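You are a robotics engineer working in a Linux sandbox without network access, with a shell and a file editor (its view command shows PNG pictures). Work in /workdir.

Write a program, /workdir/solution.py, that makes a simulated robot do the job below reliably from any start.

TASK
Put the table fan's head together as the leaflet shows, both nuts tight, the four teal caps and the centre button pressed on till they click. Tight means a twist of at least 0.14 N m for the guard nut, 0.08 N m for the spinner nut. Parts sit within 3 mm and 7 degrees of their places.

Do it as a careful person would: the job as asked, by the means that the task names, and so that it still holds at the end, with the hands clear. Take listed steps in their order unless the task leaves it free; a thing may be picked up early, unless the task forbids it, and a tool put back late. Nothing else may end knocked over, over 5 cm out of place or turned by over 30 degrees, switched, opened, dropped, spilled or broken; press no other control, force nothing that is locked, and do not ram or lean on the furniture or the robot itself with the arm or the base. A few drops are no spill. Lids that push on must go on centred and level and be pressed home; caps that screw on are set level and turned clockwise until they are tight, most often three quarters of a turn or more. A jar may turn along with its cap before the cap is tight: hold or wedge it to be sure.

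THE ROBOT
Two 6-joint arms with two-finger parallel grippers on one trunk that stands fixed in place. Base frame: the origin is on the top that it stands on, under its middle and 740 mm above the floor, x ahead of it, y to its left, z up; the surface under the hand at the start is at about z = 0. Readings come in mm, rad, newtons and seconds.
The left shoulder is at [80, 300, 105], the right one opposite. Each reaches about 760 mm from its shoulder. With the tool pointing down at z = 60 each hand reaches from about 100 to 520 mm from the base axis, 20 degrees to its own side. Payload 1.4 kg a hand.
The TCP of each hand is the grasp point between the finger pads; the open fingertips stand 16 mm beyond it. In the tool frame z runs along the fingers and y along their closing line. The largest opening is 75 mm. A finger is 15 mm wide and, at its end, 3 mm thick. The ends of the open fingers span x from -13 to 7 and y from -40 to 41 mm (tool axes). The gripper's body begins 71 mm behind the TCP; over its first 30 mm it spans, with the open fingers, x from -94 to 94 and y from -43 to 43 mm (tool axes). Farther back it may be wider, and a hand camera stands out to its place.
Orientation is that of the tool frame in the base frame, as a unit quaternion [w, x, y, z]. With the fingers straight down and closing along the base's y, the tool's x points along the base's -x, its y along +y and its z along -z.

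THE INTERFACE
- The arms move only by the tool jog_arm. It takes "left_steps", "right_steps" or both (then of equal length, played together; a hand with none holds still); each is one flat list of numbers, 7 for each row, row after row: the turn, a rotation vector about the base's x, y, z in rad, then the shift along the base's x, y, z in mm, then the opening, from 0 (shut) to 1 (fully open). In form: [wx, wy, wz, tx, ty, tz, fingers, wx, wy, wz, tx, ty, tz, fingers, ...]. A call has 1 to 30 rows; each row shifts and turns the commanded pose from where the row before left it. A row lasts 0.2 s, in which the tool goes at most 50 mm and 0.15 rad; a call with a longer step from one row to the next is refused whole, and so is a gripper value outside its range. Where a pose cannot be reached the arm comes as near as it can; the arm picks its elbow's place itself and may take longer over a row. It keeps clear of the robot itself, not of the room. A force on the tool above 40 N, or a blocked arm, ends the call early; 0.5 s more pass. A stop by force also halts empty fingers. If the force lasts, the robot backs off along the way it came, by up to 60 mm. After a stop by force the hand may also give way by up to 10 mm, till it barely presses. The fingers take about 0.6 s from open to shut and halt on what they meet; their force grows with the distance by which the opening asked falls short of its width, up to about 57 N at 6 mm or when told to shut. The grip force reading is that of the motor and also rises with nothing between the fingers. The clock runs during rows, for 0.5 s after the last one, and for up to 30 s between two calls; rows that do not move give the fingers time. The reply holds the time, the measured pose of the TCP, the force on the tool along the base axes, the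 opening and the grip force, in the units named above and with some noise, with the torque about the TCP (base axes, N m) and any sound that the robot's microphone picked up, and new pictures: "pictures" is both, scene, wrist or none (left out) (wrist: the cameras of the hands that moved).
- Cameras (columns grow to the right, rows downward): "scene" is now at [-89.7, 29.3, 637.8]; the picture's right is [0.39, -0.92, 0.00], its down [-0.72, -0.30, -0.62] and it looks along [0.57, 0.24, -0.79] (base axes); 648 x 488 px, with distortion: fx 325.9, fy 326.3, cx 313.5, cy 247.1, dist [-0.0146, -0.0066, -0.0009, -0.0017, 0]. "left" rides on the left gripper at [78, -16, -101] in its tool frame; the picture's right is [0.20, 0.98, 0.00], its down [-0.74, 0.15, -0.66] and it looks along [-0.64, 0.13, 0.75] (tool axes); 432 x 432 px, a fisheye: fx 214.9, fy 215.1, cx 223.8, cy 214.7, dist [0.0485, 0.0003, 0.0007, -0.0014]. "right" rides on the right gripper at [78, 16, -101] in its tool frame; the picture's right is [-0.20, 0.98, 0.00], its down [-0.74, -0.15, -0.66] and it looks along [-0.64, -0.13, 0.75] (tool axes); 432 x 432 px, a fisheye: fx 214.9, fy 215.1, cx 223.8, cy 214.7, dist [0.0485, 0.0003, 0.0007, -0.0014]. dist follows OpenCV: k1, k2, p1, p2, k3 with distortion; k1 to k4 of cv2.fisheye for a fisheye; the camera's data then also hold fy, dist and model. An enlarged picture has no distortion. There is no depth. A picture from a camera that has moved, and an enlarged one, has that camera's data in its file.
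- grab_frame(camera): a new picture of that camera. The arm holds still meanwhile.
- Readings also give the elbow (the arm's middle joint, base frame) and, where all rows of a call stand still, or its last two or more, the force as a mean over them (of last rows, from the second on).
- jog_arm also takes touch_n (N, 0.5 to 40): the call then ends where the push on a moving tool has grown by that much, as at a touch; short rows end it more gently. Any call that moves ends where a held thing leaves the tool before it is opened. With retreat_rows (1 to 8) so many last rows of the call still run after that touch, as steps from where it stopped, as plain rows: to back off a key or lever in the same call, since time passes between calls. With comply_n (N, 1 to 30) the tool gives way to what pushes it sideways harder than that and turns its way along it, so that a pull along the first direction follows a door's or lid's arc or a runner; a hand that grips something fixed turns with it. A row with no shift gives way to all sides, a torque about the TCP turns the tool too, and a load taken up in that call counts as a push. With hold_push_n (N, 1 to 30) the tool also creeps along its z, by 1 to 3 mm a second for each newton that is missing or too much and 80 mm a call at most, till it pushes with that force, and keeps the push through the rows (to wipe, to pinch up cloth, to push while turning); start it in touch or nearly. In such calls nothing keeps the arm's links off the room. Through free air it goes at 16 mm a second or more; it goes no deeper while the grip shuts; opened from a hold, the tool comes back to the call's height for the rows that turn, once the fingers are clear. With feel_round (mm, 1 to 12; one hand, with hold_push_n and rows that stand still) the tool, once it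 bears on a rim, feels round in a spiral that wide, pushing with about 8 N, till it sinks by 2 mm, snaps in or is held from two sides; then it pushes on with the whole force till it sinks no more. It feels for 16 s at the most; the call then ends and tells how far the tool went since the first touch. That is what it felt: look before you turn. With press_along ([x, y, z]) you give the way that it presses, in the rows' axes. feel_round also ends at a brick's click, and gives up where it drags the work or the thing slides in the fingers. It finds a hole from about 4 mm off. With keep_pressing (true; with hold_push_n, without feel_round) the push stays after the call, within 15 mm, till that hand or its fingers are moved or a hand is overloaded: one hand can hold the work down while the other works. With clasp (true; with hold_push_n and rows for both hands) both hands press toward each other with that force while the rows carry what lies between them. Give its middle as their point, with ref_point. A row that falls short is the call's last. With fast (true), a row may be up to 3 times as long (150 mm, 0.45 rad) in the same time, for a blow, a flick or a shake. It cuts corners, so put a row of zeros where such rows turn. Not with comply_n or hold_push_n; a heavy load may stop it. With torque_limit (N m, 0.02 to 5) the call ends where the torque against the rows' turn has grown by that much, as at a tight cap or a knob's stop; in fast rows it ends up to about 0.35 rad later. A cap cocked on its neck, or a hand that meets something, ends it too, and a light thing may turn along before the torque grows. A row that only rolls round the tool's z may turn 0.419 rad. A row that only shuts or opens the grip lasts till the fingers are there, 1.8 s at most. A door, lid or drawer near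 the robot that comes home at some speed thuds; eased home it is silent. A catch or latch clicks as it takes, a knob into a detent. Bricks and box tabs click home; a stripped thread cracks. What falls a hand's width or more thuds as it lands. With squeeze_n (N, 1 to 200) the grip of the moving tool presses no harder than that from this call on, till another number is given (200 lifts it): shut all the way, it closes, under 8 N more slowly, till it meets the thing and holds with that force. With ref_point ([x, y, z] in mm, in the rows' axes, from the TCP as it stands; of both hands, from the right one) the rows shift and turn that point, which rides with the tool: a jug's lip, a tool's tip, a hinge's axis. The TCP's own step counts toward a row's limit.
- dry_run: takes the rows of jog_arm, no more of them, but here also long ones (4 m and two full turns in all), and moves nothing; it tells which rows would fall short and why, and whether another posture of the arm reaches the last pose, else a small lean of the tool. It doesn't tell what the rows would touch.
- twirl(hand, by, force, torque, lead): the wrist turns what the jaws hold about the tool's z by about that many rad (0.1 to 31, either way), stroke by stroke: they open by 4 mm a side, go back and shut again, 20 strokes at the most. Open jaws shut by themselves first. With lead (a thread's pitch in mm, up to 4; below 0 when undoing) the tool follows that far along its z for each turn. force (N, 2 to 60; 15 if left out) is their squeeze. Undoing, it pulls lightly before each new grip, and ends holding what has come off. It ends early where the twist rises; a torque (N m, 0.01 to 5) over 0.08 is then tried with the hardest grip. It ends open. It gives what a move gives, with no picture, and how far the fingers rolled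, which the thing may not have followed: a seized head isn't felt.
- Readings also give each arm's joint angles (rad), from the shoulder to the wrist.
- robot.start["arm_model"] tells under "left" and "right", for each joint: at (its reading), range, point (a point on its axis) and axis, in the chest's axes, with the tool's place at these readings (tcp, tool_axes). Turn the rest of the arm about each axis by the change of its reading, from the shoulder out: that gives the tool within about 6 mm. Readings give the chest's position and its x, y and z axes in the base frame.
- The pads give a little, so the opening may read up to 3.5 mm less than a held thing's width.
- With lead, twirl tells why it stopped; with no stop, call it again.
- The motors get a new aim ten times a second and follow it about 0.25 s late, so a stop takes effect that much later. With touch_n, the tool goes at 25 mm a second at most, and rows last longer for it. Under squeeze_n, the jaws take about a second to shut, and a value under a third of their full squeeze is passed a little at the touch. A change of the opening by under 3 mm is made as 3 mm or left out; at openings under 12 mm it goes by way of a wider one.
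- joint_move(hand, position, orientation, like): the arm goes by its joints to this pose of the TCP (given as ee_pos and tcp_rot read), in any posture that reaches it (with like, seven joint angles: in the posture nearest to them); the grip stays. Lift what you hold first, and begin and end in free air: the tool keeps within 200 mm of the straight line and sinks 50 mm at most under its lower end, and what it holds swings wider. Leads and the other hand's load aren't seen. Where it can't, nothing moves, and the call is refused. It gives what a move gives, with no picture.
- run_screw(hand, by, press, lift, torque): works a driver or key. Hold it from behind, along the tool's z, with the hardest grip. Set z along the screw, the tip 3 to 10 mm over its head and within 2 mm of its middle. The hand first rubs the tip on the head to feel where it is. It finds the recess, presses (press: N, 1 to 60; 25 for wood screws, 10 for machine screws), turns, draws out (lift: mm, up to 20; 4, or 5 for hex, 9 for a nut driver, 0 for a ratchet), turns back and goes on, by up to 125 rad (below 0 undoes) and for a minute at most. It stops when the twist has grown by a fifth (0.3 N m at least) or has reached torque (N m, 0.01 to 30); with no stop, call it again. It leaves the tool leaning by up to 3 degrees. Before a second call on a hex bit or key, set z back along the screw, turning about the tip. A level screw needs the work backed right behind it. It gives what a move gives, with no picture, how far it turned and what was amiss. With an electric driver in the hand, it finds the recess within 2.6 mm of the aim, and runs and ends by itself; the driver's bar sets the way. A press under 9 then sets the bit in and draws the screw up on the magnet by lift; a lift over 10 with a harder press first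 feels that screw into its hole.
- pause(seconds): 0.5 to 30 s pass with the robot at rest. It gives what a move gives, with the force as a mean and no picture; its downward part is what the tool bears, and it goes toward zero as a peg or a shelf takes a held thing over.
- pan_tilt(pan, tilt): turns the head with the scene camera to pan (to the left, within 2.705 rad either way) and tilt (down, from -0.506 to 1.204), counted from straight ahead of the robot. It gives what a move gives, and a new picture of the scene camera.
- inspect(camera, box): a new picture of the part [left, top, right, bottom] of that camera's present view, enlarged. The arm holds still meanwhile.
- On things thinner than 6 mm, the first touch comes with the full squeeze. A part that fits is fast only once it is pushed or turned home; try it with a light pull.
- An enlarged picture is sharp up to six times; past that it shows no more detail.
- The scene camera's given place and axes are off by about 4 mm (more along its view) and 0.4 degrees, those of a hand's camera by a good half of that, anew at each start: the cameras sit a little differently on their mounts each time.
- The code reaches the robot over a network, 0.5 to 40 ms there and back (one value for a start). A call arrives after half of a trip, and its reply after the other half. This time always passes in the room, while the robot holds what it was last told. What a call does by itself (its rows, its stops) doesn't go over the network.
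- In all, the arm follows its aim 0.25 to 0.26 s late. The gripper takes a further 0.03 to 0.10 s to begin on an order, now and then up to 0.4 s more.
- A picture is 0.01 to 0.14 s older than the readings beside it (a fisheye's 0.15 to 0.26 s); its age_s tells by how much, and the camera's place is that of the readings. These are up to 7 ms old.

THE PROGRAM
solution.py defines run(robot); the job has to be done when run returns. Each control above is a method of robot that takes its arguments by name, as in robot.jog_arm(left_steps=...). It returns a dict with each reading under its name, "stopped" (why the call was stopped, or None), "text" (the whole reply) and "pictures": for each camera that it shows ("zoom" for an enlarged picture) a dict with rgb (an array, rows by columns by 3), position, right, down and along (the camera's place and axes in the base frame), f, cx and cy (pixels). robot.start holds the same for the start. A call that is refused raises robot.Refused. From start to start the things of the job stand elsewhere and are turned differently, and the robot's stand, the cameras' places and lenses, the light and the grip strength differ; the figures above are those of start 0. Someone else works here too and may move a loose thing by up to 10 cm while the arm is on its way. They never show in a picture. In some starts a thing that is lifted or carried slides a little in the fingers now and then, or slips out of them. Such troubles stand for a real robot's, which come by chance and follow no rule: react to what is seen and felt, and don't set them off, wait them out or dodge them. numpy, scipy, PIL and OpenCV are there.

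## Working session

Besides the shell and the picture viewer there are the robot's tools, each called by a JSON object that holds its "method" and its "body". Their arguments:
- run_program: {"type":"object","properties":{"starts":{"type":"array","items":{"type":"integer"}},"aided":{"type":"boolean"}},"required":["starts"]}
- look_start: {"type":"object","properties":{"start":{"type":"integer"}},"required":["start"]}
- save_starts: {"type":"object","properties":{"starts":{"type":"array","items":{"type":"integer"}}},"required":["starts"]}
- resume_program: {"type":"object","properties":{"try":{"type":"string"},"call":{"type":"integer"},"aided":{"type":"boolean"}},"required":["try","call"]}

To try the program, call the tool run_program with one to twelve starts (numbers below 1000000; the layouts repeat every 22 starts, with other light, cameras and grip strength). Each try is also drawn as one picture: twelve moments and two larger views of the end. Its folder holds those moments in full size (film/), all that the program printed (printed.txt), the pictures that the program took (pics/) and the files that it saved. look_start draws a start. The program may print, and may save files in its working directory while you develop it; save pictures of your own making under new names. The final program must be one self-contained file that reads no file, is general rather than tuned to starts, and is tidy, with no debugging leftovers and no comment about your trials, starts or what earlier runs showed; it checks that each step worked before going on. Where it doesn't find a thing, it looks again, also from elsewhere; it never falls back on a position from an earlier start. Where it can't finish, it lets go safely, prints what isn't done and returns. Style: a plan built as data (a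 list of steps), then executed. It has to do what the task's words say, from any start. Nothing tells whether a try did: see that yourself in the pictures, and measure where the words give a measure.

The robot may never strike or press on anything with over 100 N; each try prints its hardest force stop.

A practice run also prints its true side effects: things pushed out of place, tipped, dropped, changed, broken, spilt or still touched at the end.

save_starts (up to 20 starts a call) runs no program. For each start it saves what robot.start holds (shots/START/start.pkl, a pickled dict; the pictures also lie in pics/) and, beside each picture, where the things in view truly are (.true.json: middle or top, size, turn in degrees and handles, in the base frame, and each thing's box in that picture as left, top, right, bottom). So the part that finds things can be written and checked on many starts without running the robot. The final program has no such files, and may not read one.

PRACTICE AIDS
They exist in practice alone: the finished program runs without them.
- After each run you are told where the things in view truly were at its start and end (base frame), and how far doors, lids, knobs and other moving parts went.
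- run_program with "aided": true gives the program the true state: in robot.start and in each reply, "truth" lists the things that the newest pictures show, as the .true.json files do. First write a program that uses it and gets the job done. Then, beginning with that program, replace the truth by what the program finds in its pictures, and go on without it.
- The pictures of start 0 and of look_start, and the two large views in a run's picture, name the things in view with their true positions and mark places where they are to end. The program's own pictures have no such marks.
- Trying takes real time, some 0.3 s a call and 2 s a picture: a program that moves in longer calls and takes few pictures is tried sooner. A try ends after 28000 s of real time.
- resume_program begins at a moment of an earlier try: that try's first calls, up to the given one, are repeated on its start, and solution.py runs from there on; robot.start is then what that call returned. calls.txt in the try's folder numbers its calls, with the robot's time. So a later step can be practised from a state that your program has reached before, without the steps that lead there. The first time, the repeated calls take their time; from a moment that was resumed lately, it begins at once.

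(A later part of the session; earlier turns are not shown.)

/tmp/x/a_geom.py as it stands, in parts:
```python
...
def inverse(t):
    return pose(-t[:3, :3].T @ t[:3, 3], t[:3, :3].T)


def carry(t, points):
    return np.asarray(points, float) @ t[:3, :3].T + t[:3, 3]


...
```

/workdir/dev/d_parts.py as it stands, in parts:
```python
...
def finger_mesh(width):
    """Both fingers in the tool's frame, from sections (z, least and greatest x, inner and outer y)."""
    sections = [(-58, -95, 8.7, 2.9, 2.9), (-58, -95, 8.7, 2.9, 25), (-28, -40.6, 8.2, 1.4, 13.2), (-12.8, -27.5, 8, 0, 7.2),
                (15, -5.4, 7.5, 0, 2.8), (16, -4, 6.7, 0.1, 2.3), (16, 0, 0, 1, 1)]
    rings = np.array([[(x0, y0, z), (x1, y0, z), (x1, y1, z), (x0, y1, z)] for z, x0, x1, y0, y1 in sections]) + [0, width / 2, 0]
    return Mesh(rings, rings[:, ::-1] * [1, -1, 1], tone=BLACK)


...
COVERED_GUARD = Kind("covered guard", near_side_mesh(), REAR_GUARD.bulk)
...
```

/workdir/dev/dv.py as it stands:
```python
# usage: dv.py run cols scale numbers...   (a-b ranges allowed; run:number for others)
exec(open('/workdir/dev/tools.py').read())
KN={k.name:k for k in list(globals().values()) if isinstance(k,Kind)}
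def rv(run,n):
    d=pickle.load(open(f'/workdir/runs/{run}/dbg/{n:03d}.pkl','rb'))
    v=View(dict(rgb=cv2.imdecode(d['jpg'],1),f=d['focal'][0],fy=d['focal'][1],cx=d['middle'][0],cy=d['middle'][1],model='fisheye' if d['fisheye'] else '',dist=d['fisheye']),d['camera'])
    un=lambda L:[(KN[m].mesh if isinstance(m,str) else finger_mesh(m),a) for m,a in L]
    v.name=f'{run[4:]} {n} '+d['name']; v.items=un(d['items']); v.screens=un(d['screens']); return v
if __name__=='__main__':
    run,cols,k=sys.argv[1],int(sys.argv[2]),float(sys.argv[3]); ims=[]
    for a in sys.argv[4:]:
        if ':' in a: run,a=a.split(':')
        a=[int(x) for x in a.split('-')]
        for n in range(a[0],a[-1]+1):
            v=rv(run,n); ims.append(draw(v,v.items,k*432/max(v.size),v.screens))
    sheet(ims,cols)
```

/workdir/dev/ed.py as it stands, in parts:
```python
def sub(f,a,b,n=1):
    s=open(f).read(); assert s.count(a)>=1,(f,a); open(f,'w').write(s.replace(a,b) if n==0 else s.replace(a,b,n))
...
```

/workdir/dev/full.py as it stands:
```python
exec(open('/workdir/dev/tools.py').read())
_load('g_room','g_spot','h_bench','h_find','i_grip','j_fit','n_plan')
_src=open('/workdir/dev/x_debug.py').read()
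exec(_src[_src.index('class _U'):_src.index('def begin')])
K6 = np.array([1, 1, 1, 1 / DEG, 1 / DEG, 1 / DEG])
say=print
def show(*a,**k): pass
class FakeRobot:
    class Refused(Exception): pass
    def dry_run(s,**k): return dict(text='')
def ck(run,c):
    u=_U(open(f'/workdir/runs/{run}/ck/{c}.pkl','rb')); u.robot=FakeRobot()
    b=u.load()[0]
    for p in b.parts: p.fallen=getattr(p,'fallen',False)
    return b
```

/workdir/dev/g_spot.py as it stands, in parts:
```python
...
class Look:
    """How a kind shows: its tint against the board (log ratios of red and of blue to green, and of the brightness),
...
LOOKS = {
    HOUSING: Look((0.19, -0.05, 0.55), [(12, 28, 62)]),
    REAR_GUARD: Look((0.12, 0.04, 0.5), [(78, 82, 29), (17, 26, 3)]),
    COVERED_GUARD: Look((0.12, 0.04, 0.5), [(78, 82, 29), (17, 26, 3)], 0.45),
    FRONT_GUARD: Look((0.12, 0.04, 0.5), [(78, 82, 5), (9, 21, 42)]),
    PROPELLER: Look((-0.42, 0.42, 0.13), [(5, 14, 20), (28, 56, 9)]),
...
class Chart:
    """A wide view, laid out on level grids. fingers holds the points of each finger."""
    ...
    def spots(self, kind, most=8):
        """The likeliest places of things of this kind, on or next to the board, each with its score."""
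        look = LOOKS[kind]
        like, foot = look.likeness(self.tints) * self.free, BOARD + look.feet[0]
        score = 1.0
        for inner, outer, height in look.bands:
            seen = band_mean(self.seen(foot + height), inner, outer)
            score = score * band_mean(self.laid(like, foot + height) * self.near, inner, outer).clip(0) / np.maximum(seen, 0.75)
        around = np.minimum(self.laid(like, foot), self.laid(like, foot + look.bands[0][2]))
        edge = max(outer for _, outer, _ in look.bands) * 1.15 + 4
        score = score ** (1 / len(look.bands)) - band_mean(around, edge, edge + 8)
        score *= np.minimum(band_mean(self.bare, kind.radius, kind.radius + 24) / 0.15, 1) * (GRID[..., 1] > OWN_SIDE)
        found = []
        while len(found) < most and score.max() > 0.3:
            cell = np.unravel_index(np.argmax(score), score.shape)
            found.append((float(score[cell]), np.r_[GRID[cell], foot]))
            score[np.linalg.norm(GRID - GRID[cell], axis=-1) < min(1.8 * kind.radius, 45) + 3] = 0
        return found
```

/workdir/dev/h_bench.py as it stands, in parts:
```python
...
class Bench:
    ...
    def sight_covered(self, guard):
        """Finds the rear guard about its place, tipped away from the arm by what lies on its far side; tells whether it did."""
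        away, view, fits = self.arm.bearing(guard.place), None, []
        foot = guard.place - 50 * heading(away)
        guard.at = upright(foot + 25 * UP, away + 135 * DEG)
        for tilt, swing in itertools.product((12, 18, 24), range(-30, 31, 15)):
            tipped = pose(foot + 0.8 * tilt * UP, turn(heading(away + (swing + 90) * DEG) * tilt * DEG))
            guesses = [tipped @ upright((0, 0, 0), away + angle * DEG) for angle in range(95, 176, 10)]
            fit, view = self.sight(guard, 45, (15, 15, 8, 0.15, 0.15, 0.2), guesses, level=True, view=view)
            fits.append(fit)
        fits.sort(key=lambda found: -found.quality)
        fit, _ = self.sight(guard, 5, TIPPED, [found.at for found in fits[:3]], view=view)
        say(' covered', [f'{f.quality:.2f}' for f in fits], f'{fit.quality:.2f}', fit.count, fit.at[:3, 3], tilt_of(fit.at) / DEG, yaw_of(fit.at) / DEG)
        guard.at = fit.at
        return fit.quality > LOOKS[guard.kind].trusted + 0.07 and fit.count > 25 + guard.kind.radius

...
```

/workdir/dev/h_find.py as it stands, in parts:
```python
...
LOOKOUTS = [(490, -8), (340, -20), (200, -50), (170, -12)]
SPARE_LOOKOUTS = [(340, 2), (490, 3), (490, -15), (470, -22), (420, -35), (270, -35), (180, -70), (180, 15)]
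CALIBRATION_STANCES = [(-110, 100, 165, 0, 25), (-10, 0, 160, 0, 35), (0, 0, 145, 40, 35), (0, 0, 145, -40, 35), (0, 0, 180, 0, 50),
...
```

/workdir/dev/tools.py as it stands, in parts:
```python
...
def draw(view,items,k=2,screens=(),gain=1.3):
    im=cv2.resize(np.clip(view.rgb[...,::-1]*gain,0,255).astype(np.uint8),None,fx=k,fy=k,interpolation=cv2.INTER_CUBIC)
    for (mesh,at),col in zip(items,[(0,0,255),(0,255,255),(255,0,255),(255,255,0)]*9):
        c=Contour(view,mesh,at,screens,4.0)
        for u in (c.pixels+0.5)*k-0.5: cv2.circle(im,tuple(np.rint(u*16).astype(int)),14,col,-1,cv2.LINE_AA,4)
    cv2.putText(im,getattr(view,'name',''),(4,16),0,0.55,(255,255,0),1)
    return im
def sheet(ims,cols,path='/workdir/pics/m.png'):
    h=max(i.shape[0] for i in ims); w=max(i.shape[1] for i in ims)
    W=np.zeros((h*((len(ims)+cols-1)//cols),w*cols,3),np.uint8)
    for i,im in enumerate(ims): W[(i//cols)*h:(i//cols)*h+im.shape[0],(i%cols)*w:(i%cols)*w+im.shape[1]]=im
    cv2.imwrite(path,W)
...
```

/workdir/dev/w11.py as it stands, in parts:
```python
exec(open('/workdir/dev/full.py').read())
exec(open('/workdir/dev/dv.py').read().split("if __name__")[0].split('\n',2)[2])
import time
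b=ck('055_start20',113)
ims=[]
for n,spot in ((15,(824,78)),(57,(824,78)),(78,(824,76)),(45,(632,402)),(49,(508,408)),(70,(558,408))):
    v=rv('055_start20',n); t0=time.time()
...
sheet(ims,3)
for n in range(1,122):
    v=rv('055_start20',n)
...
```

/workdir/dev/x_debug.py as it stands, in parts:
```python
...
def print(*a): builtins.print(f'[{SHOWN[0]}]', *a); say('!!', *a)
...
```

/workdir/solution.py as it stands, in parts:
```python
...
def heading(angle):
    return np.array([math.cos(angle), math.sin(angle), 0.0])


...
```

```bash
cd /workdir/dev; cat > w12.py <<'E'
exec(open('/workdir/dev/full.py').read())
exec(open('/workdir/dev/dv.py').read().split("if __name__")[0].split('\n',2)[2])
src=open('g_spot.py').read().replace('score.max() > 0.3','score.max() > 0.1'); exec(src)
b=ck('055_start20',113)
ims=[]
for n in (14,43,44,55):
    v=rv('055_start20',n); ims.append(draw(v,[],1.2,gain=1.1))
    c=Chart(v,np.array([carry(v.camera@inverse(b.hand.mount),finger_mesh(0.5).points)]).reshape(2,-1,3))
    for bands in ([(78,82,29),(17,26,3)],[(78,82,29)],[(76,84,40)],[(0,80,30)],[(0,60,30)],[(78,82,40),(0,60,15)]):
        LOOKS[COVERED_GUARD].bands=bands
        print(v.name,bands,[(round(s,2),*p[:2].astype(int).tolist()) for s,p in c.spots(COVERED_GUARD,5)])
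sheet(ims,2)
E
python w12.py
```

```text
start20 14 lookout 490 -8 [(78, 82, 29), (17, 26, 3)] [(0.35, 824, 78), (0.22, 586, 410), (0.2, 840, 124), (0.19, 672, 372), (0.19, 554, 374)]
start20 14 lookout 490 -8 [(78, 82, 29)] [(0.23, 830, 76), (0.23, 780, 162), (0.22, 590, 410), (0.2, 732, 10), (0.18, 732, 58)]
start20 14 lookout 490 -8 [(76, 84, 40)] [(0.35, 814, 80), (0.34, 776, 162), (0.31, 854, 52), (0.29, 588, 410), (0.26, 728, 12)]
start20 14 lookout 490 -8 [(0, 80, 30)] [(0.44, 810, 86), (0.29, 814, 134), (0.26, 762, 88), (0.26, 554, 410), (0.25, 786, 44)]
start20 14 lookout 490 -8 [(0, 60, 30)] [(0.51, 820, 102), (0.43, 800, 58), (0.33, 772, 98), (0.3, 828, 150), (0.26, 534, 390)]
start20 14 lookout 490 -8 [(78, 82, 40), (0, 60, 15)] [(0.41, 814, 80), (0.27, 588, 410), (0.22, 540, 410), (0.19, 850, 112), (0.19, 636, 408)]
start20 43 lookout 340 2 [(78, 82, 29), (17, 26, 3)] [(0.23, 528, 380), (0.21, 344, 378), (0.2, 570, 404), (0.2, 482, 398), (0.18, 438, 378)]
start20 43 lookout 340 2 [(78, 82, 29)] [(0.15, 516, 410), (0.15, 362, 408), (0.13, 564, 404), (0.12, 472, 390), (0.11, 346, 360)]
start20 43 lookout 340 2 [(76, 84, 40)] [(0.17, 496, 410), (0.17, 364, 408), (0.15, 544, 408), (0.11, 348, 362), (0.11, 520, 366)]
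start20 43 lookout 340 2 [(0, 80, 30)] [(0.26, 530, 408), (0.24, 340, 404), (0.21, 482, 408), (0.17, 506, 366), (0.16, 316, 362)]
start20 43 lookout 340 2 [(0, 60, 30)] [(0.27, 518, 388), (0.25, 332, 398), (0.21, 470, 396), (0.18, 422, 394), (0.16, 308, 356)]
start20 43 lookout 340 2 [(78, 82, 40), (0, 60, 15)] [(0.21, 512, 408), (0.21, 362, 408), (0.18, 466, 394), (0.17, 560, 406), (0.17, 318, 388)]
start20 44 lookout 470 -22 [(78, 82, 29), (17, 26, 3)] [(0.3, 632, 402), (0.28, 672, 368), (0.23, 824, 86), (0.19, 596, 370), (0.18, 838, 132)]
start20 44 lookout 470 -22 [(78, 82, 29)] [(0.31, 630, 402), (0.21, 838, 84), (0.19, 582, 402), (0.19, 670, 372), (0.18, 828, 184)]
start20 44 lookout 470 -22 [(76, 84, 40)] [(0.32, 650, 392), (0.25, 602, 394), (0.24, 800, 192), (0.22, 814, 82), (0.19, 772, 52)]
start20 44 lookout 470 -22 [(0, 80, 30)] [(0.32, 670, 388), (0.29, 626, 368), (0.25, 802, 126), (0.21, 810, 174), (0.19, 754, 126)]
start20 44 lookout 470 -22 [(0, 60, 30)] [(0.38, 792, 136), (0.34, 650, 376), (0.28, 768, 94), (0.27, 604, 362), (0.24, 834, 112)]
start20 44 lookout 470 -22 [(78, 82, 40), (0, 60, 15)] [(0.33, 650, 392), (0.23, 602, 394), (0.23, 802, 84), (0.22, 682, 356), (0.2, 830, 124)]
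start20 55 lookout 490 3 [(78, 82, 29), (17, 26, 3)] [(0.23, 692, 378), (0.22, 804, 376), (0.21, 540, 380), (0.19, 764, 404), (0.16, 644, 380)]
start20 55 lookout 490 3 [(78, 82, 29)] [(0.19, 688, 80), (0.16, 710, 130), (0.15, 674, 34), (0.14, 684, 394), (0.14, 830, 68)]
start20 55 lookout 490 3 [(76, 84, 40)] [(0.22, 694, 62), (0.21, 814, 76), (0.2, 674, 106), (0.2, 754, 148), (0.17, 774, 196)]
start20 55 lookout 490 3 [(0, 80, 30)] [(0.25, 698, 392), (0.22, 546, 402), (0.21, 774, 84), (0.18, 772, 132), (0.18, 514, 366)]
start20 55 lookout 490 3 [(0, 60, 30)] [(0.39, 800, 110), (0.29, 774, 68), (0.27, 712, 388), (0.24, 538, 396), (0.21, 774, 394)]
start20 55 lookout 490 3 [(78, 82, 40), (0, 60, 15)] [(0.22, 674, 394), (0.2, 564, 408), (0.18, 772, 398), (0.18, 812, 78), (0.16, 528, 376)]
```

View /workdir/pics/m.png

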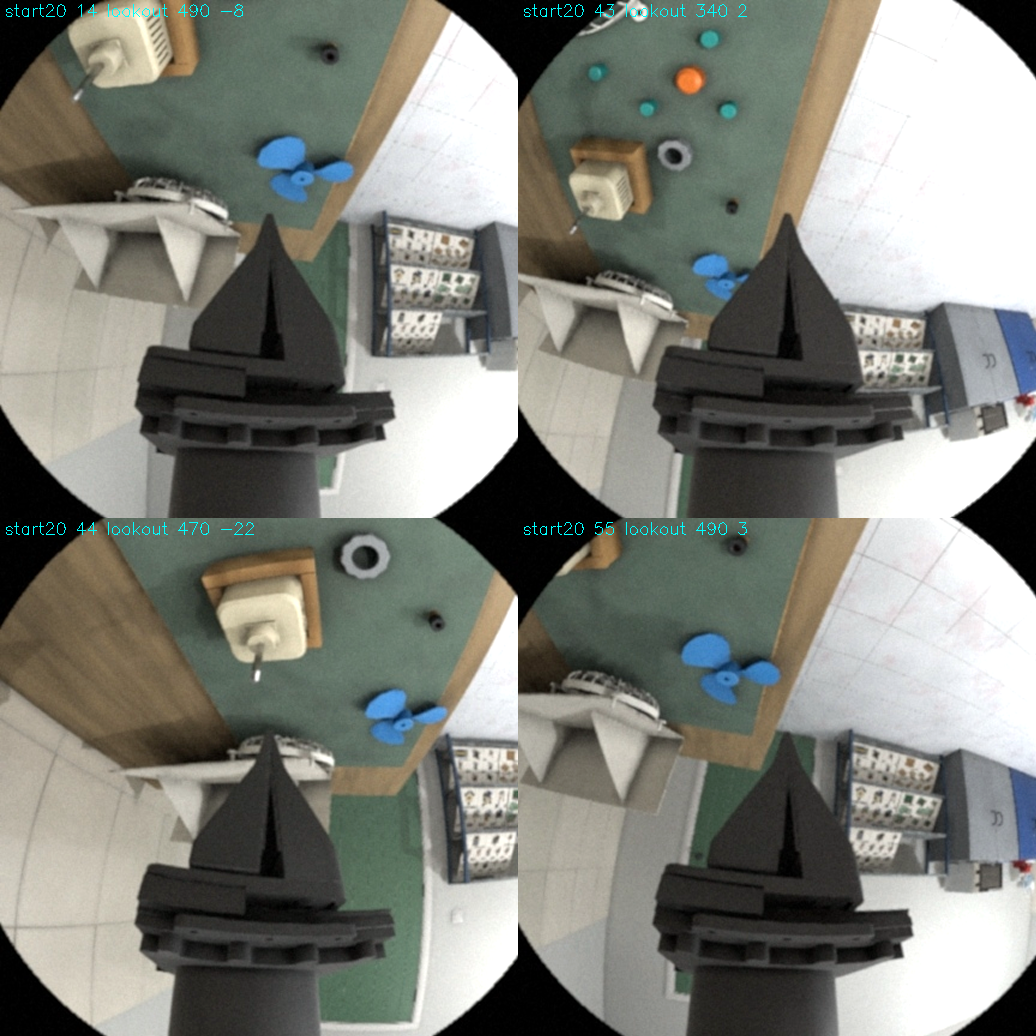

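```bash
cd /workdir/dev; python - <<'E'
exec(open('ed.py').read())
sub('g_spot.py',"COVERED_GUARD: Look((0.12, 0.04, 0.5), [(78, 82, 29), (17, 26, 3)], 0.45)","COVERED_GUARD: Look((0.12, 0.04, 0.5), [(0, 60, 30)], 0.45)")
sub('h_bench.py',"guard.place - 50 * heading(away)","guard.place - 40 * heading(away)")
sub('h_find.py',"(340, 2), (490, 3), (490, -15), (470, -22)","(340, 2), (490, -10), (490, 3), (470, -22)")
sub('w11.py',"((15,(824,78)),(57,(824,78)),(78,(824,76)),(45,(632,402)),(49,(508,408)),(70,(558,408)))","((15,(820,102)),(57,(800,58)),(78,(772,98)),(15,(800,110)),(57,(792,136)),(78,(828,150)))")
s=open('w11.py').read(); open('w11.py','w').write(s[:s.index('for n in range(1,122)')])
E
python w11.py; sh mk.sh; python -c "import ast;ast.parse(open('/workdir/solution.py').read())"
```

```text
 covered ['0.64', '0.56', '0.54', '0.44', '0.43', '0.41', '0.36', '0.36', '0.33', '0.30', '0.29', '0.26', '0.25', '0.21', '0.20'] 0.64 598 [764.03  86.12  24.23] 18.215198416897955 100.76088650427302
15 True 2.2732224464416504
 covered ['0.62', '0.57', '0.47', '0.44', '0.44', '0.42', '0.41', '0.33', '0.31', '0.29', '0.28', '0.28', '0.27', '0.27', '0.21'] 0.61 598 [764.57  87.08  23.74] 18.260822354938608 100.8977417737593
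57 True 2.0669476985931396
 covered ['0.64', '0.63', '0.58', '0.52', '0.43', '0.40', '0.39', '0.32', '0.30', '0.29', '0.28', '0.28', '0.27', '0.25', '0.23'] 0.64 592 [764.33  86.45  24.16] 18.16005601030207 100.78065079951214
78 True 2.2568392753601074
 covered ['0.66', '0.56', '0.53', '0.53', '0.44', '0.43', '0.42', '0.38', '0.34', '0.32', '0.31', '0.31', '0.28', '0.23', '0.19'] 0.64 599 [764.04  86.11  24.22] 18.218790957050263 100.76300064035604
15 True 2.1552016735076904
 covered ['0.53', '0.43', '0.41', '0.39', '0.37', '0.34', '0.32', '0.31', '0.28', '0.24', '0.21', '0.20', '0.20', '0.17', '0.16'] 0.62 602 [764.39  87.25  23.92] 18.248215597392285 100.93768598369772
57 True 2.0097062587738037
 covered ['0.33', '0.28', '0.27', '0.27', '0.26', '0.26', '0.20', '0.20', '0.19', '0.18', '0.18', '0.18', '0.17', '0.17', '0.17'] 0.31 363 [781.95 132.16  29.73] 17.535759493997002 85.44210667850994
78 False 1.7870991230010986
```

```bash
cd /workdir/dev; cat j_fit.py
```

```text
# ---------------------------------------------------------------- fitting parts

HOST = np.array([1.5, 1.5, 1.5, 0.01, 0.01, 0.02])
ALL_ROUND = np.vstack([np.eye(3), -np.eye(3), [(x, y, z) for x in (-0.7, 0.7) for y in (-0.7, 0.7) for z in (-0.7, 0.7)]])
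STROKE, PITCH = 56 * DEG, 1.0


def is_astray(seat, there, most):
    """Whether a part with this pose in the seat's frame lies over most mm beside it, or is turned off it."""
    return math.hypot(*there[:2, 3]) > most or seat.keyed and abs(wrap(yaw_of(there), 90 * DEG)) > 4.5 * DEG


class Fitter(Handler):
    """Sets parts on their seats, screws them tight and presses them home."""

    def seen_seat(self, seat, close):
        """The seat's pose as it shows from here, in a picture of its host and in the close one."""
        host, mesh, screens = seat.host, seat.host.kind.mesh, self.screens(seat.host)
        fit, view = self.sight(host, 3, HOST)
        for far in (1, 2):
            if view is not None and (far == 1 or fit.quality < 0.4):
                fits = [refine([view], mesh, shifted(host.at, 2.5 * far * way), host.at, far * HOST, screens, (8, 6, 4, 3, 2)) for way in ALL_ROUND]
                fit = max(fit, *fits, key=lambda found: found.quality)
        if fit.quality < 0.33:
            say(' host lost', f'{fit.quality:.2f}')
            return seat.at
        fit = refine([view, close or view], mesh, fit.at, host.at, HOST, screens, (14, 8, 5, 3, 2))
        say(' host', f'{fit.quality:.2f}', gap(fit.at, host.at) * K6)
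        host.local = host.local @ upright((0, 0, 0), 0.5 * yaw_of(inverse(host.at) @ fit.at))
        return fit.at @ seat.local

    def shown_on(self, seat):
        """Where the held part shows in the seat's frame."""
        return inverse(self.seen_seat(seat, self.check_hold())) @ self.held.at

    def line_up(self, seat, angle, gate, within):
        """Brings the held part, turned by the angle, by sight to just over a gate; gives its pose on the seat."""
        for tries_left in range(4, -1, -1):
            home = self.seen_seat(seat, self.check_hold()) @ upright((0, 0, 0), angle)
            if not seat.keyed:
                home = home @ upright((0, 0, 0), yaw_of(inverse(home) @ self.held.at))
            miss = gap(self.held.at, home @ pose(gate * UP))
            say(' miss', miss * K6)
            off, height = math.hypot(*miss[:2]), miss[2]
            if math.hypot(*miss[3:5]) > 6 * DEG:
                raise Trouble(f"the {self.held.kind.name} has slid in the fingers")
            if not tries_left or off < within * (1.8 - tries_left / 5) and 0 < height < 4.5 and np.linalg.norm(miss[3:]) < 1.5 * DEG:
                return home
            height = 5.0 if off > within + 1.5 or height < 0.5 else min(max(height - 1.5, 2.2), 3.0)
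            self.hand.settle(home @ pose((gate + height) * UP) @ inverse(self.in_hand), 0.7 * within, 1.5, 5)

    def feel(self, seat, home, depth):
        """Slides the held part to and fro across its place on the seat, till it sinks by about the depth."""
        hand, drift, top = self.hand, np.zeros(3), self.hand.at[2, 3]
        level = (inverse(home) @ hand.at @ self.in_hand)[2, 3]
        for count in range(10):
            aside = (2.2 + 0.2 * count) * heading(2.7 * count)
            part = shifted(home @ upright((level - 0.5) * UP, seat.keyed * 2.5 * DEG * math.sin(1.9 * count)), drift + aside)
            hand.follow([part @ inverse(self.in_hand)], 1.0, [0.7 * seat.push], after=0)
            off = (hand.at @ self.in_hand - home)[:3, 3]
            say('  feel', off, 'aside', aside[:2], 'drift', drift[:2], f'yaw {yaw_of(inverse(home) @ hand.at @ self.in_hand) / DEG:.1f}', hand.force)
            if hand.at[2, 3] < top - 0.7 * depth:
                break
            drift[:2] -= 0.3 * off[:2]

    def let_down(self, seat, home, gate, floor):
        """Lets the held part down through a gate as far as the floor; tells whether it then shows below the gate."""
        hand, depth = self.hand, min(3.5, gate - floor)

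        def tool(height):
            return home @ pose(height * UP) @ inverse(self.in_hand)

        hand.sink(tool(gate - depth), seat.push)
        for tries_left in range(3, -1, -1):
            there = self.shown_on(seat)
            state(self, f' over {there[:3, 3]} yaw {wrap(yaw_of(there), 90 * DEG) / DEG:.1f}')
            home = self.held.at @ inverse(there) @ upright((0, 0, 0), yaw_of(there) - seat.keyed * wrap(yaw_of(there), 90 * DEG))
            if is_astray(seat, there, 5.0) or there[2, 3] >= gate - depth / 2 and not tries_left:
                hand.ease()
                hand.settle(tool(gate + 6), 2.0, 1.5)
                return False
            if there[2, 3] < gate - depth / 2:
                break
            self.feel(seat, home, depth)
        if there[2, 3] > floor + 4:
            hand.glide(tool(floor + 3), 4.0)
        if there[2, 3] > floor + 1 and floor == seat.rest:
            hand.sink(tool(floor), seat.push)
        return True

    def set_on(self, part, seat):
        """Takes the part and lets it down on its seat; it stays in the fingers."""
        if self.held is part and (seat.failures % 2 == 0 or not self.set_ways(part, self.in_hand, seat)):
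            self.move_aside(part, seat)
        seat.failures += 1
        if self.held is not part:
            self.take(part, seat)
        angle = self.bring(seat)
        for (gate, within), floor in zip(seat.gates, [below + 3 for below, _ in seat.gates[1:]] + [seat.rest]):
            if not any(self.let_down(seat, self.line_up(seat, angle, gate, within), gate, floor) for _ in range(2)):
                raise Trouble(f"the {part.kind.name} does not go on")

    def seen_on(self, part, seat):
        """Where the part, with the fingers off it, shows in its seat's frame; None if it does not show."""
        kind = part.kind
        fit, view = self.sight(part, 4, HELD, [part.at] if kind.radius > 30 else turned(part.at, kind, 3))
        if fit.quality < 0.8 * LOOKS[kind].trusted:
            say(' on', kind.name, 'lost', f'{fit.quality:.2f}')
            return None
        there = inverse(self.seen_seat(seat, view)) @ fit.at
        say(' on', kind.name, f'{fit.quality:.2f}', there[:3, 3], f'tilt {tilt_of(there) / DEG:.1f} yaw {yaw_of(there) / DEG:.1f}')
        return there

    def confirm(self, part, seat):
        """Checks by sight that the part, just let go of, sits on its seat."""
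        for _ in range(3):
            there = self.seen_on(part, seat)
            if there is not None and not is_astray(seat, there, 2.5) and there[2, 3] < 1.8 and tilt_of(there) < 4 * DEG:
                break
            self.rise(12)
        else:
            if there is not None:
                part.at = seat.at @ there
                raise Trouble(f"the {part.kind.name} does not sit right")
            there = inverse(seat.at) @ part.at
        seat.receive(part, 0.0, yaw_of(there))

    def slip_on(self, part, seat):
        """Puts on a part that lies on its seat by its weight."""
        self.set_on(part, seat)
        self.hand.ease()
        self.release()
        self.confirm(part, seat)

    def close_cage(self, front, seat):
        """Puts the front guard on; from then on both guards are one thing to the camera."""
        self.slip_on(front, seat)
        self.parts.remove(front)
        seat.host.kind = CAGE

    def arc(self, tool_at, end):
        """The tool's poses, given by their azimuth, from here to the end azimuth or as far as the arm gets."""
        poses, joints, start = [], self.hand.joints, stance_of(self.hand.at)[0]
        for azimuth in np.linspace(start, end, 1 + math.ceil(abs(end - start) / 0.135 + 1e-6))[1:]:
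            joints = self.arm.solve(tool_at(azimuth), joints, 0.03)
            if joints is not None:
                poses.append(tool_at(azimuth))
            elif poses:
                break
            else:
                joints = self.hand.joints
        return poses

    def start_thread(self, nut, seat):
        """Sets the nut on its thread, turns it, and checks that it then holds against a light pull."""
        hand, bearing = self.hand, self.arm.bearing(seat.at[:3, 3])
        if self.held is not nut or np.linalg.norm(carry(inverse(seat.at), (hand.at @ self.in_hand)[:3, 3] - seat.rest * UP)) > 4:
            self.set_on(nut, seat)
        first, axis = hand.at, pose(nut.place)
        poses = [first] + self.arc(lambda azimuth: axis @ upright((0, 0, 0), azimuth - stance_of(first)[0]) @ inverse(axis) @ first, bearing - STROKE)
        hand.follow(poses, 12.0, [3.0] * len(poses))
        hand.rest()
        state(self, ' started')
        hand.ease()
        low = hand.at
        hand.follow([low], 10.0, [-1.3], after=2)
        hand.rest()
        state(self, ' pulled')
        caught = hand.at[2, 3] - low[2, 3] < 3
        if not caught and self.shown_on(seat)[2, 3] > seat.rest + 2:
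            hand.glide(shifted(low, 12 * UP), 4.0)
            raise Trouble(f"the {nut.kind.name} does not catch its thread")
        hand.follow([low])
        self.release()
        seat.receive(nut, seat.rest)

    def screw(self, nut, seat, twist):
        """Runs the nut down its thread, stroke by stroke, and tightens it with the twist (N m)."""
        hand, bearing, grip = self.hand, self.arm.bearing(nut.place), GRIPS[nut.kind]
        height, stiff, hand.opening = (inverse(seat.at) @ nut.at)[2, 3], False, grip.opening

        def tool_at(azimuth):
            return gripping(seat.at[:3, 3] + (height + 3.5) * UP - 2.5 * heading(azimuth), azimuth, grip.lean)

        azimuth = np.clip(stance_of(hand.at)[0], bearing - 40 * DEG, bearing + 40 * DEG)
        self.travel(shifted(tool_at(azimuth), 16 * UP))
        hand.settle(tool_at(azimuth), 1.5, 2.0)
        for stroke in range(50):
            hand.opening = grip.opening
            hand.follow(self.arc(tool_at, bearing + (0.5 if stiff else 1) * STROKE), 30.0, before=1)
            if stiff or stroke % 4 == 0:
                hand.rest()
                hand.trim(0.5)
                there = self.seen_on(nut, seat)
                height = height if there is None else max(there[2, 3], 0.0)
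            if stiff and height < 1.3:
                if self.tighten(tool_at, twist):
                    hand.set_fingers(grip.opening)
                    self.rise(22)
                    seat.receive(nut)
                    return
                stiff = False
            else:
                hand.opening = 0.0
                hand.follow(self.arc(tool_at, bearing - STROKE), 30.0, before=1, after=2, squeeze_n=14, torque_limit=0.6 * twist)
                state(self, f' stroke {stroke}')
                stiff, height = bool(hand.stopped), max(0.0, height - PITCH * STROKE / math.pi)
            seat.receive(nut, height)
        raise Trouble(f"the {nut.kind.name} does not get tight")

    def tighten(self, tool_at, twist):
        """Turns on in small steps till the twist is felt, as the mean of three of them; tells whether it was."""
        hand, felt, azimuth = self.hand, [0.0, 0.0], stance_of(self.hand.at)[0]
        hand.settle(tool_at(azimuth), 1.0, 1.2)
        hand.set_fingers(0, squeeze_n=45)
        width = hand.width
        for step in range(1, 16):
            hand.follow([tool_at(azimuth - step * 4 * DEG)], 10.0, [0.7], after=2)
            felt.append(hand.moment[2])
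            say('  twist', step * 4, f'{(azimuth - stance_of(hand.at)[0]) / DEG:.1f}', hand.moment, hand.width, hand.tip)
            if np.mean(felt[-3:]) > twist or hand.width < width - 1.5:
                break
        hand.ease()
        return np.mean(felt[-3:]) > twist

    def push_home(self, most):
        """Pushes the held part straight down, harder and harder up to most (N), till it clicks; tells whether it did."""
        hand, start = self.hand, self.hand.at
        with contextlib.suppress(Trouble):
            for push in np.arange(7, most, 2.0):
                if not hand.has_clicked():
                    hand.follow([shifted(start, (hand.at[2, 3] - start[2, 3] - 0.5) * UP)], 6.0, [push], after=3)
                    state(self, f' push {push}')
        hand.follow([start], 10.0)
        hand.ease()
        return hand.has_clicked()

    def grip_anew(self, part, height):
        """Opens the fingers a little round a part that sits on its seat, and takes it again at that height."""
        hand, stance = self.hand, stance_of(self.hand.at)
        for _ in range(3):
            hand.set_fingers(GRIPS[part.kind].width + 3.5)
            for _ in range(2):
                fit, _ = self.sight(part, 4, HELD)
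                part.at = fit.at if fit.quality > 0.3 else part.at
                say(' anew', f'{fit.quality:.2f}', carry(inverse(part.at), hand.tip))
                hand.settle(gripping(carry(part.at, height * UP), *stance), 0.8, 0.5)
            hand.set_fingers(0, squeeze_n=40)
            self.in_hand = inverse(hand.at) @ part.at
            state(self, f' anew {carry(inverse(part.at), hand.tip)}')
            if self.has_hold():
                return
        raise Trouble(f"the {part.kind.name} is not between the fingers")

    def snap_on(self, part, seat, most, higher_grips):
        """Sets the part on and pushes it till it clicks; where a finger may bear on the guard first, it is gripped higher."""
        self.hand.sounds.clear()
        self.set_on(part, seat)
        part.at = self.hand.at @ self.in_hand
        clicked = self.push_home(most)
        for height in higher_grips:
            if not clicked:
                self.grip_anew(part, height)
                clicked = self.push_home(most)
        if not clicked:
            self.hand.glide(shifted(self.hand.at, seat.rise * UP), 3.0)
            raise Trouble(f"the {part.kind.name} does not click")
        low = self.hand.at
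        self.release()
        seat.receive(part)
        self.work_loose(low)

    def work_loose(self, low):
        """Where a fingertip stays down, wedged between a cap and a wire, turns the hand to and fro under a light pull."""
        hand, tip = self.hand, carry(low, TIP)
        outward = math.atan2(*(tip - self.housing.place)[1::-1])
        along_rim = math.copysign(DEG, math.sin(2 * (stance_of(low)[0] - outward)))
        for angle, pull in ((4, 22), (8, 22), (-2, 26), (10, 26), (-4, 30), (12, 30)):
            if hand.tip[2] < tip[2] + 7:
                joints = self.raised(pose(tip) @ upright((0, 0, 0), angle * along_rim) @ pose(-tip) @ low, hand.joints, tip[2] + pull)
                hand.drive([] if joints is None else [joints], 10.0)
                state(self, f' loose {angle} {joints is not None}')

    def snap_cap_on(self, seat, most):
        """Presses on that one of the loose caps which is the handiest for the pin."""
        if seat.part is None:
            caps = [cap for cap in self.all_of(CAP) if cap.host is None]
            seat.part = best_first(((self.ways_to_take(cap, seat) or [(-99, None)])[0][0], cap) for cap in caps)[0][1]
        self.snap_on(seat.part, seat, most, (11.3, 12.0, 12.5))

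    def recover(self):
        """Brings things into a known state after a step has gone wrong."""
        hand, part = self.hand, self.held
        hand.rest()
        self.hand.ease()
        if part is not None and not self.has_hold():
            part.at, self.held = pose(np.r_[(hand.at @ self.in_hand)[:2, 3], BOARD]), None
            part.fallen = True
            hand.set_fingers(GRIPS[part.kind].opening)
            self.rise(30)
            self.search(part)
        elif part is None:
            hand.set_fingers(hand.width + 10)
            self.rise(22)

    def withdraw(self):
        """Puts down what is still held and takes the hand clear of the fan."""
        if self.has_hold():
            self.move_aside(self.held)
        next(self.charts(LOOKOUTS[-1:] + LOOKOUTS), None)
```

```bash
cd /workdir/dev; cat a_geom.py e_arm.py f_hand.py
```

```text
"""Puts the head of a table fan together with the left arm and its hand camera.

Lengths are in mm and angles in rad; a pose is a 4 x 4 matrix.
"""
import contextlib
import itertools
import math

import cv2
import numpy as np
from scipy.spatial.transform import Rotation

DEG = math.pi / 180
UP = np.array([0.0, 0.0, 1.0])


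# ---------------------------------------------------------------- geometry

def skew(v):
    return np.array([[0, -v[2], v[1]], [v[2], 0, -v[0]], [-v[1], v[0], 0]], float)


def turn(v):
    """Rotation matrix of a rotation vector."""
    angle = math.sqrt(v[0] ** 2 + v[1] ** 2 + v[2] ** 2)
    if angle < 1e-12:
        return np.eye(3)
    k = skew(v) / angle
    return np.eye(3) + math.sin(angle) * k + (1 - math.cos(angle)) * k @ k


def turn_of(rot):
    """Rotation vector of a rotation matrix."""
    v = np.array([rot[2, 1] - rot[1, 2], rot[0, 2] - rot[2, 0], rot[1, 0] - rot[0, 1]]) / 2
    sin, cos = np.linalg.norm(v), (rot[0, 0] + rot[1, 1] + rot[2, 2] - 1) / 2
    if cos < -0.9:
        return Rotation.from_matrix(rot[:3, :3]).as_rotvec()
    return v if sin < 1e-9 else v * math.atan2(sin, cos) / sin


def pose(place=(0, 0, 0), rot=None):
    out = np.eye(4)
    out[:3, 3] = place
    if rot is not None:
        out[:3, :3] = rot
    return out


def upright(place, yaw=0.0):
    return pose(place, turn([0, 0, yaw]))


def inverse(t):
    return pose(-t[:3, :3].T @ t[:3, 3], t[:3, :3].T)


def carry(t, points):
    return np.asarray(points, float) @ t[:3, :3].T + t[:3, 3]


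def nudged(t, step):
    """The pose shifted by step[:3] and turned about its own origin by step[3:], in outer axes."""
    return pose(t[:3, 3] + step[:3], turn(step[3:]) @ t[:3, :3])


def shifted(t, by):
    return pose(t[:3, 3] + by, t[:3, :3])


def gap(a, b):
    """The step that nudges pose b to pose a."""
    return np.r_[a[:3, 3] - b[:3, 3], turn_of(a[:3, :3] @ b[:3, :3].T)]


def yaw_of(t):
    return math.atan2(t[1, 0] - t[0, 1], t[0, 0] + t[1, 1])


def tilt_of(t):
    return math.acos(min(1.0, t[2, 2]))


def wrap(angle, period=2 * math.pi):
    return (angle + period / 2) % period - period / 2


def heading(angle):
    return np.array([math.cos(angle), math.sin(angle), 0.0])


def leaning(azimuth, lean):
    """Tool axes with a level closing line and the fingers leaning from straight down toward the azimuth."""
    return turn([0, 0, azimuth]) @ turn([0, -lean, 0]) @ np.diag([-1.0, 1.0, -1.0])



def rotation_of(axes):
    """The rotation nearest to the one whose x, y and z axes are listed."""
    return Rotation.from_matrix(np.array(axes, float).T).as_matrix()


# ---------------------------------------------------------------- the arm

class Arm:
    """The left arm's kinematics as read and as they truly are.

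    fix holds what the readings miss: the joints' offsets, their sag under gravity, and the seats of the base and the hand.
    """

    SPREAD = np.r_[[0.05] * 6, [1e-6, 0.003, 0.003, 0.02, 0.02, 1e-6], 40, 40, 25, 0.02, 0.02, 0.15, [3] * 3, [0.008] * 3]
    LINK_MASSES = (0, 1.47, 0.98, 0.47, 0.4, 0.8)
    STIFFNESS = np.array([75, 75, 68, 9.6, 9.6, 9.6])
    ELBOW_STRETCHED, RESERVE = 0.3, np.array([0, 0, 0.25, 0, 0, 0])

    def __init__(self, start):
        model = start["arm_model"]["left"]
        chest = pose(start["chest position"], rotation_of(start["chest axes"]))
        self.moving = [k for k, (low, high) in enumerate(model["range"]) if high > low]
        self.home, self.limits = np.array(model["at"])[self.moving], np.array(model["range"])[self.moving]
        self.limits[2, 0] = self.ELBOW_STRETCHED
        self.pivots = carry(chest, np.array(model["point"])[self.moving])
        self.axes = np.array(model["axis"])[self.moving] @ chest[:3, :3].T
        self.axes /= np.linalg.norm(self.axes, axis=1, keepdims=True)
        self.tool = chest @ pose(model["tcp"], rotation_of(model["tool_axes"]))
        self.twists = np.zeros((6, 4, 4))
        for twist, axis, pivot in zip(self.twists, self.axes, self.pivots):
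            twist[:3, :3], twist[:3, 3] = skew(axis), np.cross(pivot, axis)
        self.twists_twice = self.twists @ self.twists
        p = self.pivots
        self.mass_centres = np.array([p[0], (p[1] + p[2]) / 2, (p[2] + p[3]) / 2, (p[3] + p[4]) / 2,
                                      p[5] + 20 * self.axes[5], p[5] - 45 * self.axes[5]])
        self.fix, self.base_seat, self.hand_seat, self.sightings = np.zeros(24), np.eye(4), np.eye(4), []

    def links(self, joints):
        """How each link has moved from its home, and the joints' axes and pivots."""
        angle = (joints - self.home)[:, None, None]
        links = np.eye(4) + np.sin(angle) * self.twists + (1 - np.cos(angle)) * self.twists_twice
        for k in range(1, 6):
            links[k] = links[k - 1] @ links[k]
        turns = links[:, :3, :3]
        return links, (turns @ self.axes[..., None])[..., 0], (turns @ self.pivots[..., None])[..., 0] + links[:, :3, 3]

    def read_pose(self, joints):
        return self.links(joints)[0][5] @ self.tool

    def loads(self, joints):
        """The torque of gravity about each joint, in N m."""
        links, axes, pivots = self.links(joints)
        centres = (links[:, :3, :3] @ self.mass_centres[..., None])[..., 0] + links[:, :3, 3]
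        weights = 9.81e-3 * np.array(self.LINK_MASSES)
        levers = np.cumsum((weights[:, None] * centres)[::-1], 0)[::-1] - np.cumsum(weights[::-1])[::-1, None] * pivots
        return axes[:, 1] * levers[:, 0] - axes[:, 0] * levers[:, 1]

    def bend(self, joints):
        return self.fix[:6] + self.fix[6:12] * self.loads(joints)

    def true_pose(self, joints, read=None):
        """Where the tool truly is; read is its pose reading, which is finer than the joints' own."""
        bent = self.read_pose(joints + self.bend(joints))
        if read is not None:
            bent = bent @ inverse(self.read_pose(joints)) @ read
        return self.base_seat @ bent @ self.hand_seat

    def nearest(self, goal, joints):
        """The joint readings near the given ones that truly put the tool nearest to the goal, and how far off it stays."""
        aim = inverse(self.base_seat) @ goal @ inverse(self.hand_seat)
        low, high = self.limits.T
        bend, lever = self.bend(joints), np.array([1, 1, 1, 200, 200, 200])
        for attempt in range(30):
            links, axes, pivots = self.links(joints + bend)
            here = links[5] @ self.tool
            miss = gap(aim, here) * lever
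            if miss @ miss < 4e-4:
                break
            slope = np.c_[np.cross(axes, here[:3, 3] - pivots), axes] * lever
            pull = slope @ miss
            slope[(joints <= low) & (pull < 0) | (joints >= high) & (pull > 0)] = 0
            step = np.linalg.solve(slope @ slope.T + (1 + 0.02 * miss @ miss) * np.eye(6), slope @ miss)
            joints, before = np.clip(joints + step * min(1, 0.5 / max(np.abs(step).max(), 1e-9)), low, high), joints
            if attempt > 3 and np.abs(joints - before).max() < 1e-4 * math.sqrt(miss @ miss):
                break
        return joints + bend - self.bend(joints), math.sqrt(miss @ miss)

    def solve(self, goal, joints, margin=0.0):
        """The joint readings near the given ones that truly put the tool at the goal, with the margin to spare, or None."""
        joints, off = self.nearest(goal, joints)
        return joints if off < 0.1 and self.room(joints) >= margin else None

    def strain(self, joints, point, force):
        """How far the joints' aims must lie beyond them for the tool to push with the force (N) at its point."""
        links, axes, pivots = self.links(joints)
        return np.cross(axes, (carry(links[5] @ self.tool, point) - pivots) / 1000) @ force / self.STIFFNESS

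    def room(self, joints):
        return min((joints - self.limits[:, 0] - self.RESERVE).min(), (self.limits[:, 1] - joints).min())

    def bearing(self, point):
        return math.atan2(point[1] - self.pivots[0, 1], point[0] - self.pivots[0, 0])

    def learn(self, joints, read, fit, known, axes=range(6)):
        """Refines fix by the sighting of a thing whose pose is known in the given ones of its six axes."""
        axes = list(axes)
        spread = np.linalg.inv(fit.information + np.diag([1e-3] * 3 + [10.0] * 3)) + np.diag([0.5] * 3 + [0.002] * 3) ** 2
        weight = np.linalg.inv(np.linalg.cholesky(spread[np.ix_(axes, axes)])) @ np.eye(6)[axes]
        self.sightings.append((joints, read, inverse(self.true_pose(joints, read)) @ fit.at, known, weight))
        for _ in range(3):
            normal, pull = np.diag(self.SPREAD ** -2.0), -self.fix / self.SPREAD ** 2
            for joints, read, seen, known, weight in self.sightings:
                tool = self.true_pose(joints, read)
                thing = tool @ seen
                _, axes, pivots = self.links(joints + self.bend(joints))
                axes, pivots = axes @ self.base_seat[:3, :3].T, carry(self.base_seat, pivots)
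                by_joint = np.c_[np.cross(axes, thing[:3, 3] - pivots), axes].T
                by_base = seat_slope(np.eye(3), thing[:3, 3] - self.base_seat[:3, 3])
                by_hand = seat_slope(tool[:3, :3], thing[:3, 3] - tool[:3, 3])
                slope = weight @ np.c_[by_joint, by_joint * self.loads(joints), by_base, by_hand]
                miss = weight @ gap(known, thing)
                trust = 1 / (1 + miss @ miss / 25) if len(self.sightings) > 6 else 1.0
                normal, pull = normal + trust * slope.T @ slope, pull + trust * slope.T @ miss
            self.fix = self.fix + np.linalg.solve(normal, pull)
            self.base_seat, self.hand_seat = nudged(np.eye(4), self.fix[12:18]), nudged(np.eye(4), self.fix[18:])

    def anchor(self):
        """Moves the true frame so that the arm's base stands in it as it is read; gives that move."""
        move = inverse(upright(self.base_seat[:3, 3] * [1, 1, 0], yaw_of(self.base_seat)))
        self.base_seat = move @ self.base_seat
        return move


def seat_slope(axes, lever):
    """How a pose at the end of the lever follows small shifts and turns along the axes."""
    return np.block([[axes, -skew(lever) @ axes], [np.zeros((3, 3)), axes]])


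# ---------------------------------------------------------------- the hand and its camera

FULL_OPENING = 75.0
STILL = np.zeros(6)


class Trouble(Exception):
    """A move or a step has not gone as it should."""


def camera_of(picture):
    return pose(picture["position"], rotation_of([picture["right"], picture["down"], picture["along"]]))


class Hand:
    """The left hand, moved and seen in true coordinates.

    aim holds the joint angles at which the last command is expected to leave the arm; moves are steps from there.
    """

    def __init__(self, robot):
        self.robot, self.arm, self.opening = robot, Arm(robot.start), FULL_OPENING
        self.sounds = []
        self.note(robot.pause(seconds=0.5))
        self.aim = self.here()
        self.lens = robot.grab_frame(camera="left")["pictures"]["left"]
        self.mount = inverse(self.read) @ camera_of(self.lens)

    def note(self, reply):
        w, x, y, z = reply["left_tcp_rot"]
        self.read = pose(reply["left_ee_pos"], Rotation.from_quat([x, y, z, w]).as_matrix())
        self.joints = np.array(reply["left_joint angles"])[self.arm.moving]
        self.force, self.moment = np.array(reply.get("left_mean force", reply["left_force"])), np.array(reply["left_moment"])
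        self.width, self.stopped, self.reply = reply["left_gripper_width"], reply["stopped"], reply
        self.sounds += [line for line in reply["text"].splitlines() if line.startswith("heard")]

    def rest(self):
        """Waits till the arm stands still."""
        stopped = self.stopped
        for _ in range(5):
            before = self.read
            self.note(self.robot.pause(seconds=0.5))
            if np.linalg.norm(gap(self.read, before)[:3]) < 0.8:
                break
        self.stopped = stopped

    @property
    def at(self):
        return self.arm.true_pose(self.joints, self.read)

    @property
    def tip(self):
        return carry(self.at, TIP)

    def here(self):
        """The joint readings, refined by the pose reading."""
        joints = self.arm.solve(self.at, self.joints, -1.0)
        return self.joints if joints is None else joints

    def trim(self, share=1.0):
        """Corrects the aim by where the arm has come to rest in free air."""
        self.aim = self.aim + share * (self.here() - self.aim)

    def rows(self, path, pace):
        """Rows for jog_arm along a path of joint angles, and the angles after each; the tool goes at most pace mm in a row."""
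        rows, stops = [], []
        for start, end in zip(path, path[1:]):
            count = 1
            while np.abs(end - start).max() > 1e-6:
                joints = [start + (end - start) * k / count for k in range(count + 1)]
                poses = [self.arm.read_pose(angles) for angles in joints]
                steps = np.array([gap(b, a) for a, b in zip(poses, poses[1:])])
                excess = max(np.linalg.norm(steps[:, :3], axis=1).max() / pace, np.linalg.norm(steps[:, 3:], axis=1).max() / 0.145)
                if excess <= 1:
                    rows, stops = rows + list(steps), stops + joints[1:]
                    break
                count = max(count + 1, int(count * excess))
        return rows, stops

    def flat(self, rows):
        return [float(value) for row in rows for value in (*row[3:], *row[:3], self.opening / FULL_OPENING)]

    def drive(self, path, pace=20.0, before=0, after=1, **options):
        """Commands a path of joint angles, with so many still rows before and after it."""
        low, high = self.arm.limits.T
        rows, stops = self.rows([self.aim, *(np.clip(joints, low + 0.01, high - 0.01) for joints in path)], pace)
        stops = [self.aim] * before + stops + [stops[-1] if stops else self.aim] * after
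        rows = [STILL] * before + rows + [STILL] * after
        for first in range(0, len(rows), 30):
            self.note(self.robot.jog_arm(left_steps=self.flat(rows[first:first + 30]), **options))
            self.aim = self.here() if self.stopped else stops[:first + 30][-1]
            if self.stopped and "torque" in self.stopped:
                break
            if self.stopped:
                raise Trouble(f"the arm was stopped: {self.stopped.split(';')[0]}")

    def chain(self, poses):
        """The joint angles that lead from here through the poses, as nearly as the arm gets to them."""
        path = [self.joints]
        for goal in poses:
            joints, off = self.arm.nearest(goal, path[-1])
            if off > 8:
                raise Trouble("a pose is out of reach")
            path.append(joints)
        return path[1:]

    def follow(self, poses, pace=20.0, pushes=None, **options):
        """Goes through the poses; at each it pushes down with its one of the pushes (N)."""
        path = self.chain(poses)
        if pushes is not None:
            path = [joints + self.arm.strain(joints, TIP, -push * UP) for joints, push in zip(path, pushes)]
        self.drive(path, pace, **options)

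    def glide(self, goal, pace=20.0, **options):
        """Moves along a straight line."""
        self.follow(between(self.at, goal), pace, **options)

    def settle(self, goal, across=0.6, upright=1.2, tries=7):
        """Creeps to the goal, in free air, till the readings are that near to it."""
        for _ in range(tries):
            miss = gap(goal, self.at)
            if math.hypot(*miss[:2]) < across and abs(miss[2]) < upright and np.linalg.norm(miss[3:]) < DEG:
                break
            self.trim(0.9)
            self.glide(goal, np.clip(np.linalg.norm(miss[:3]) / 6, 0.5, 6.0))

    def sink(self, goal, push):
        """Creeps straight down till the tool is at the goal; where it bears on something before that, it pushes down (N)."""
        self.trim()
        height = self.at[2, 3] - goal[2, 3]
        for left in np.arange(height - 2.5, -6.0, -2.5):
            self.follow([shifted(goal, left * UP)], 0.7)
            if self.at[2, 3] < goal[2, 3] + 0.3:
                return
            if self.force[2] > 2.0:
                break
        self.follow([shifted(goal, (self.at[2, 3] - goal[2, 3] - 0.5) * UP)], 2.0, [push], after=2)

    def ease(self):
        """Takes any push off."""
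        self.drive([self.here()], 10.0)

    def set_fingers(self, opening, **options):
        self.opening = min(opening, FULL_OPENING)
        self.drive([], **options)

    def has_clicked(self):
        return any("snap" in sound or "click" in sound for sound in self.sounds)

    def view_of(self, picture):
        view = View(picture, self.at @ self.mount)
        view.joints, view.read = self.joints, self.read
        return view

    def frame(self):
        return self.view_of(self.robot.grab_frame(camera="left")["pictures"]["left"])

    def zoom(self, points, border=4.0):
        """An enlarged view of the points and a border (mm) around them, or None if they are out of sight."""
        wide = View(self.lens, self.at @ self.mount)
        pixels = wide.pixels(points)
        pixels = pixels[wide.shows(pixels)]
        if len(pixels) < 0.3 * len(points):
            return None
        middle = (pixels.min(0) + pixels.max(0)) / 2
        half = max(np.ptp(pixels, axis=0).max() / 2 + border * wide.scale(np.mean(points, 0)), 30)
        box = np.clip(np.r_[middle - half, middle + half], 0, np.tile(wide.size - 1, 2))
        return self.view_of(self.robot.inspect(camera="left", box=[float(edge) for edge in box])["pictures"]["zoom"])

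    def fingers(self):
        return finger_mesh(self.width), self.at


def between(start, goal, length=12.0, angle=0.1):
    """Poses along the straight line from start (left out) to goal."""
    step = gap(goal, start)
    count = math.ceil(max(np.linalg.norm(step[:3]) / length, np.linalg.norm(step[3:]) / angle, 1e-6))
    return [nudged(start, step * k / count) for k in range(1, count + 1)]
```

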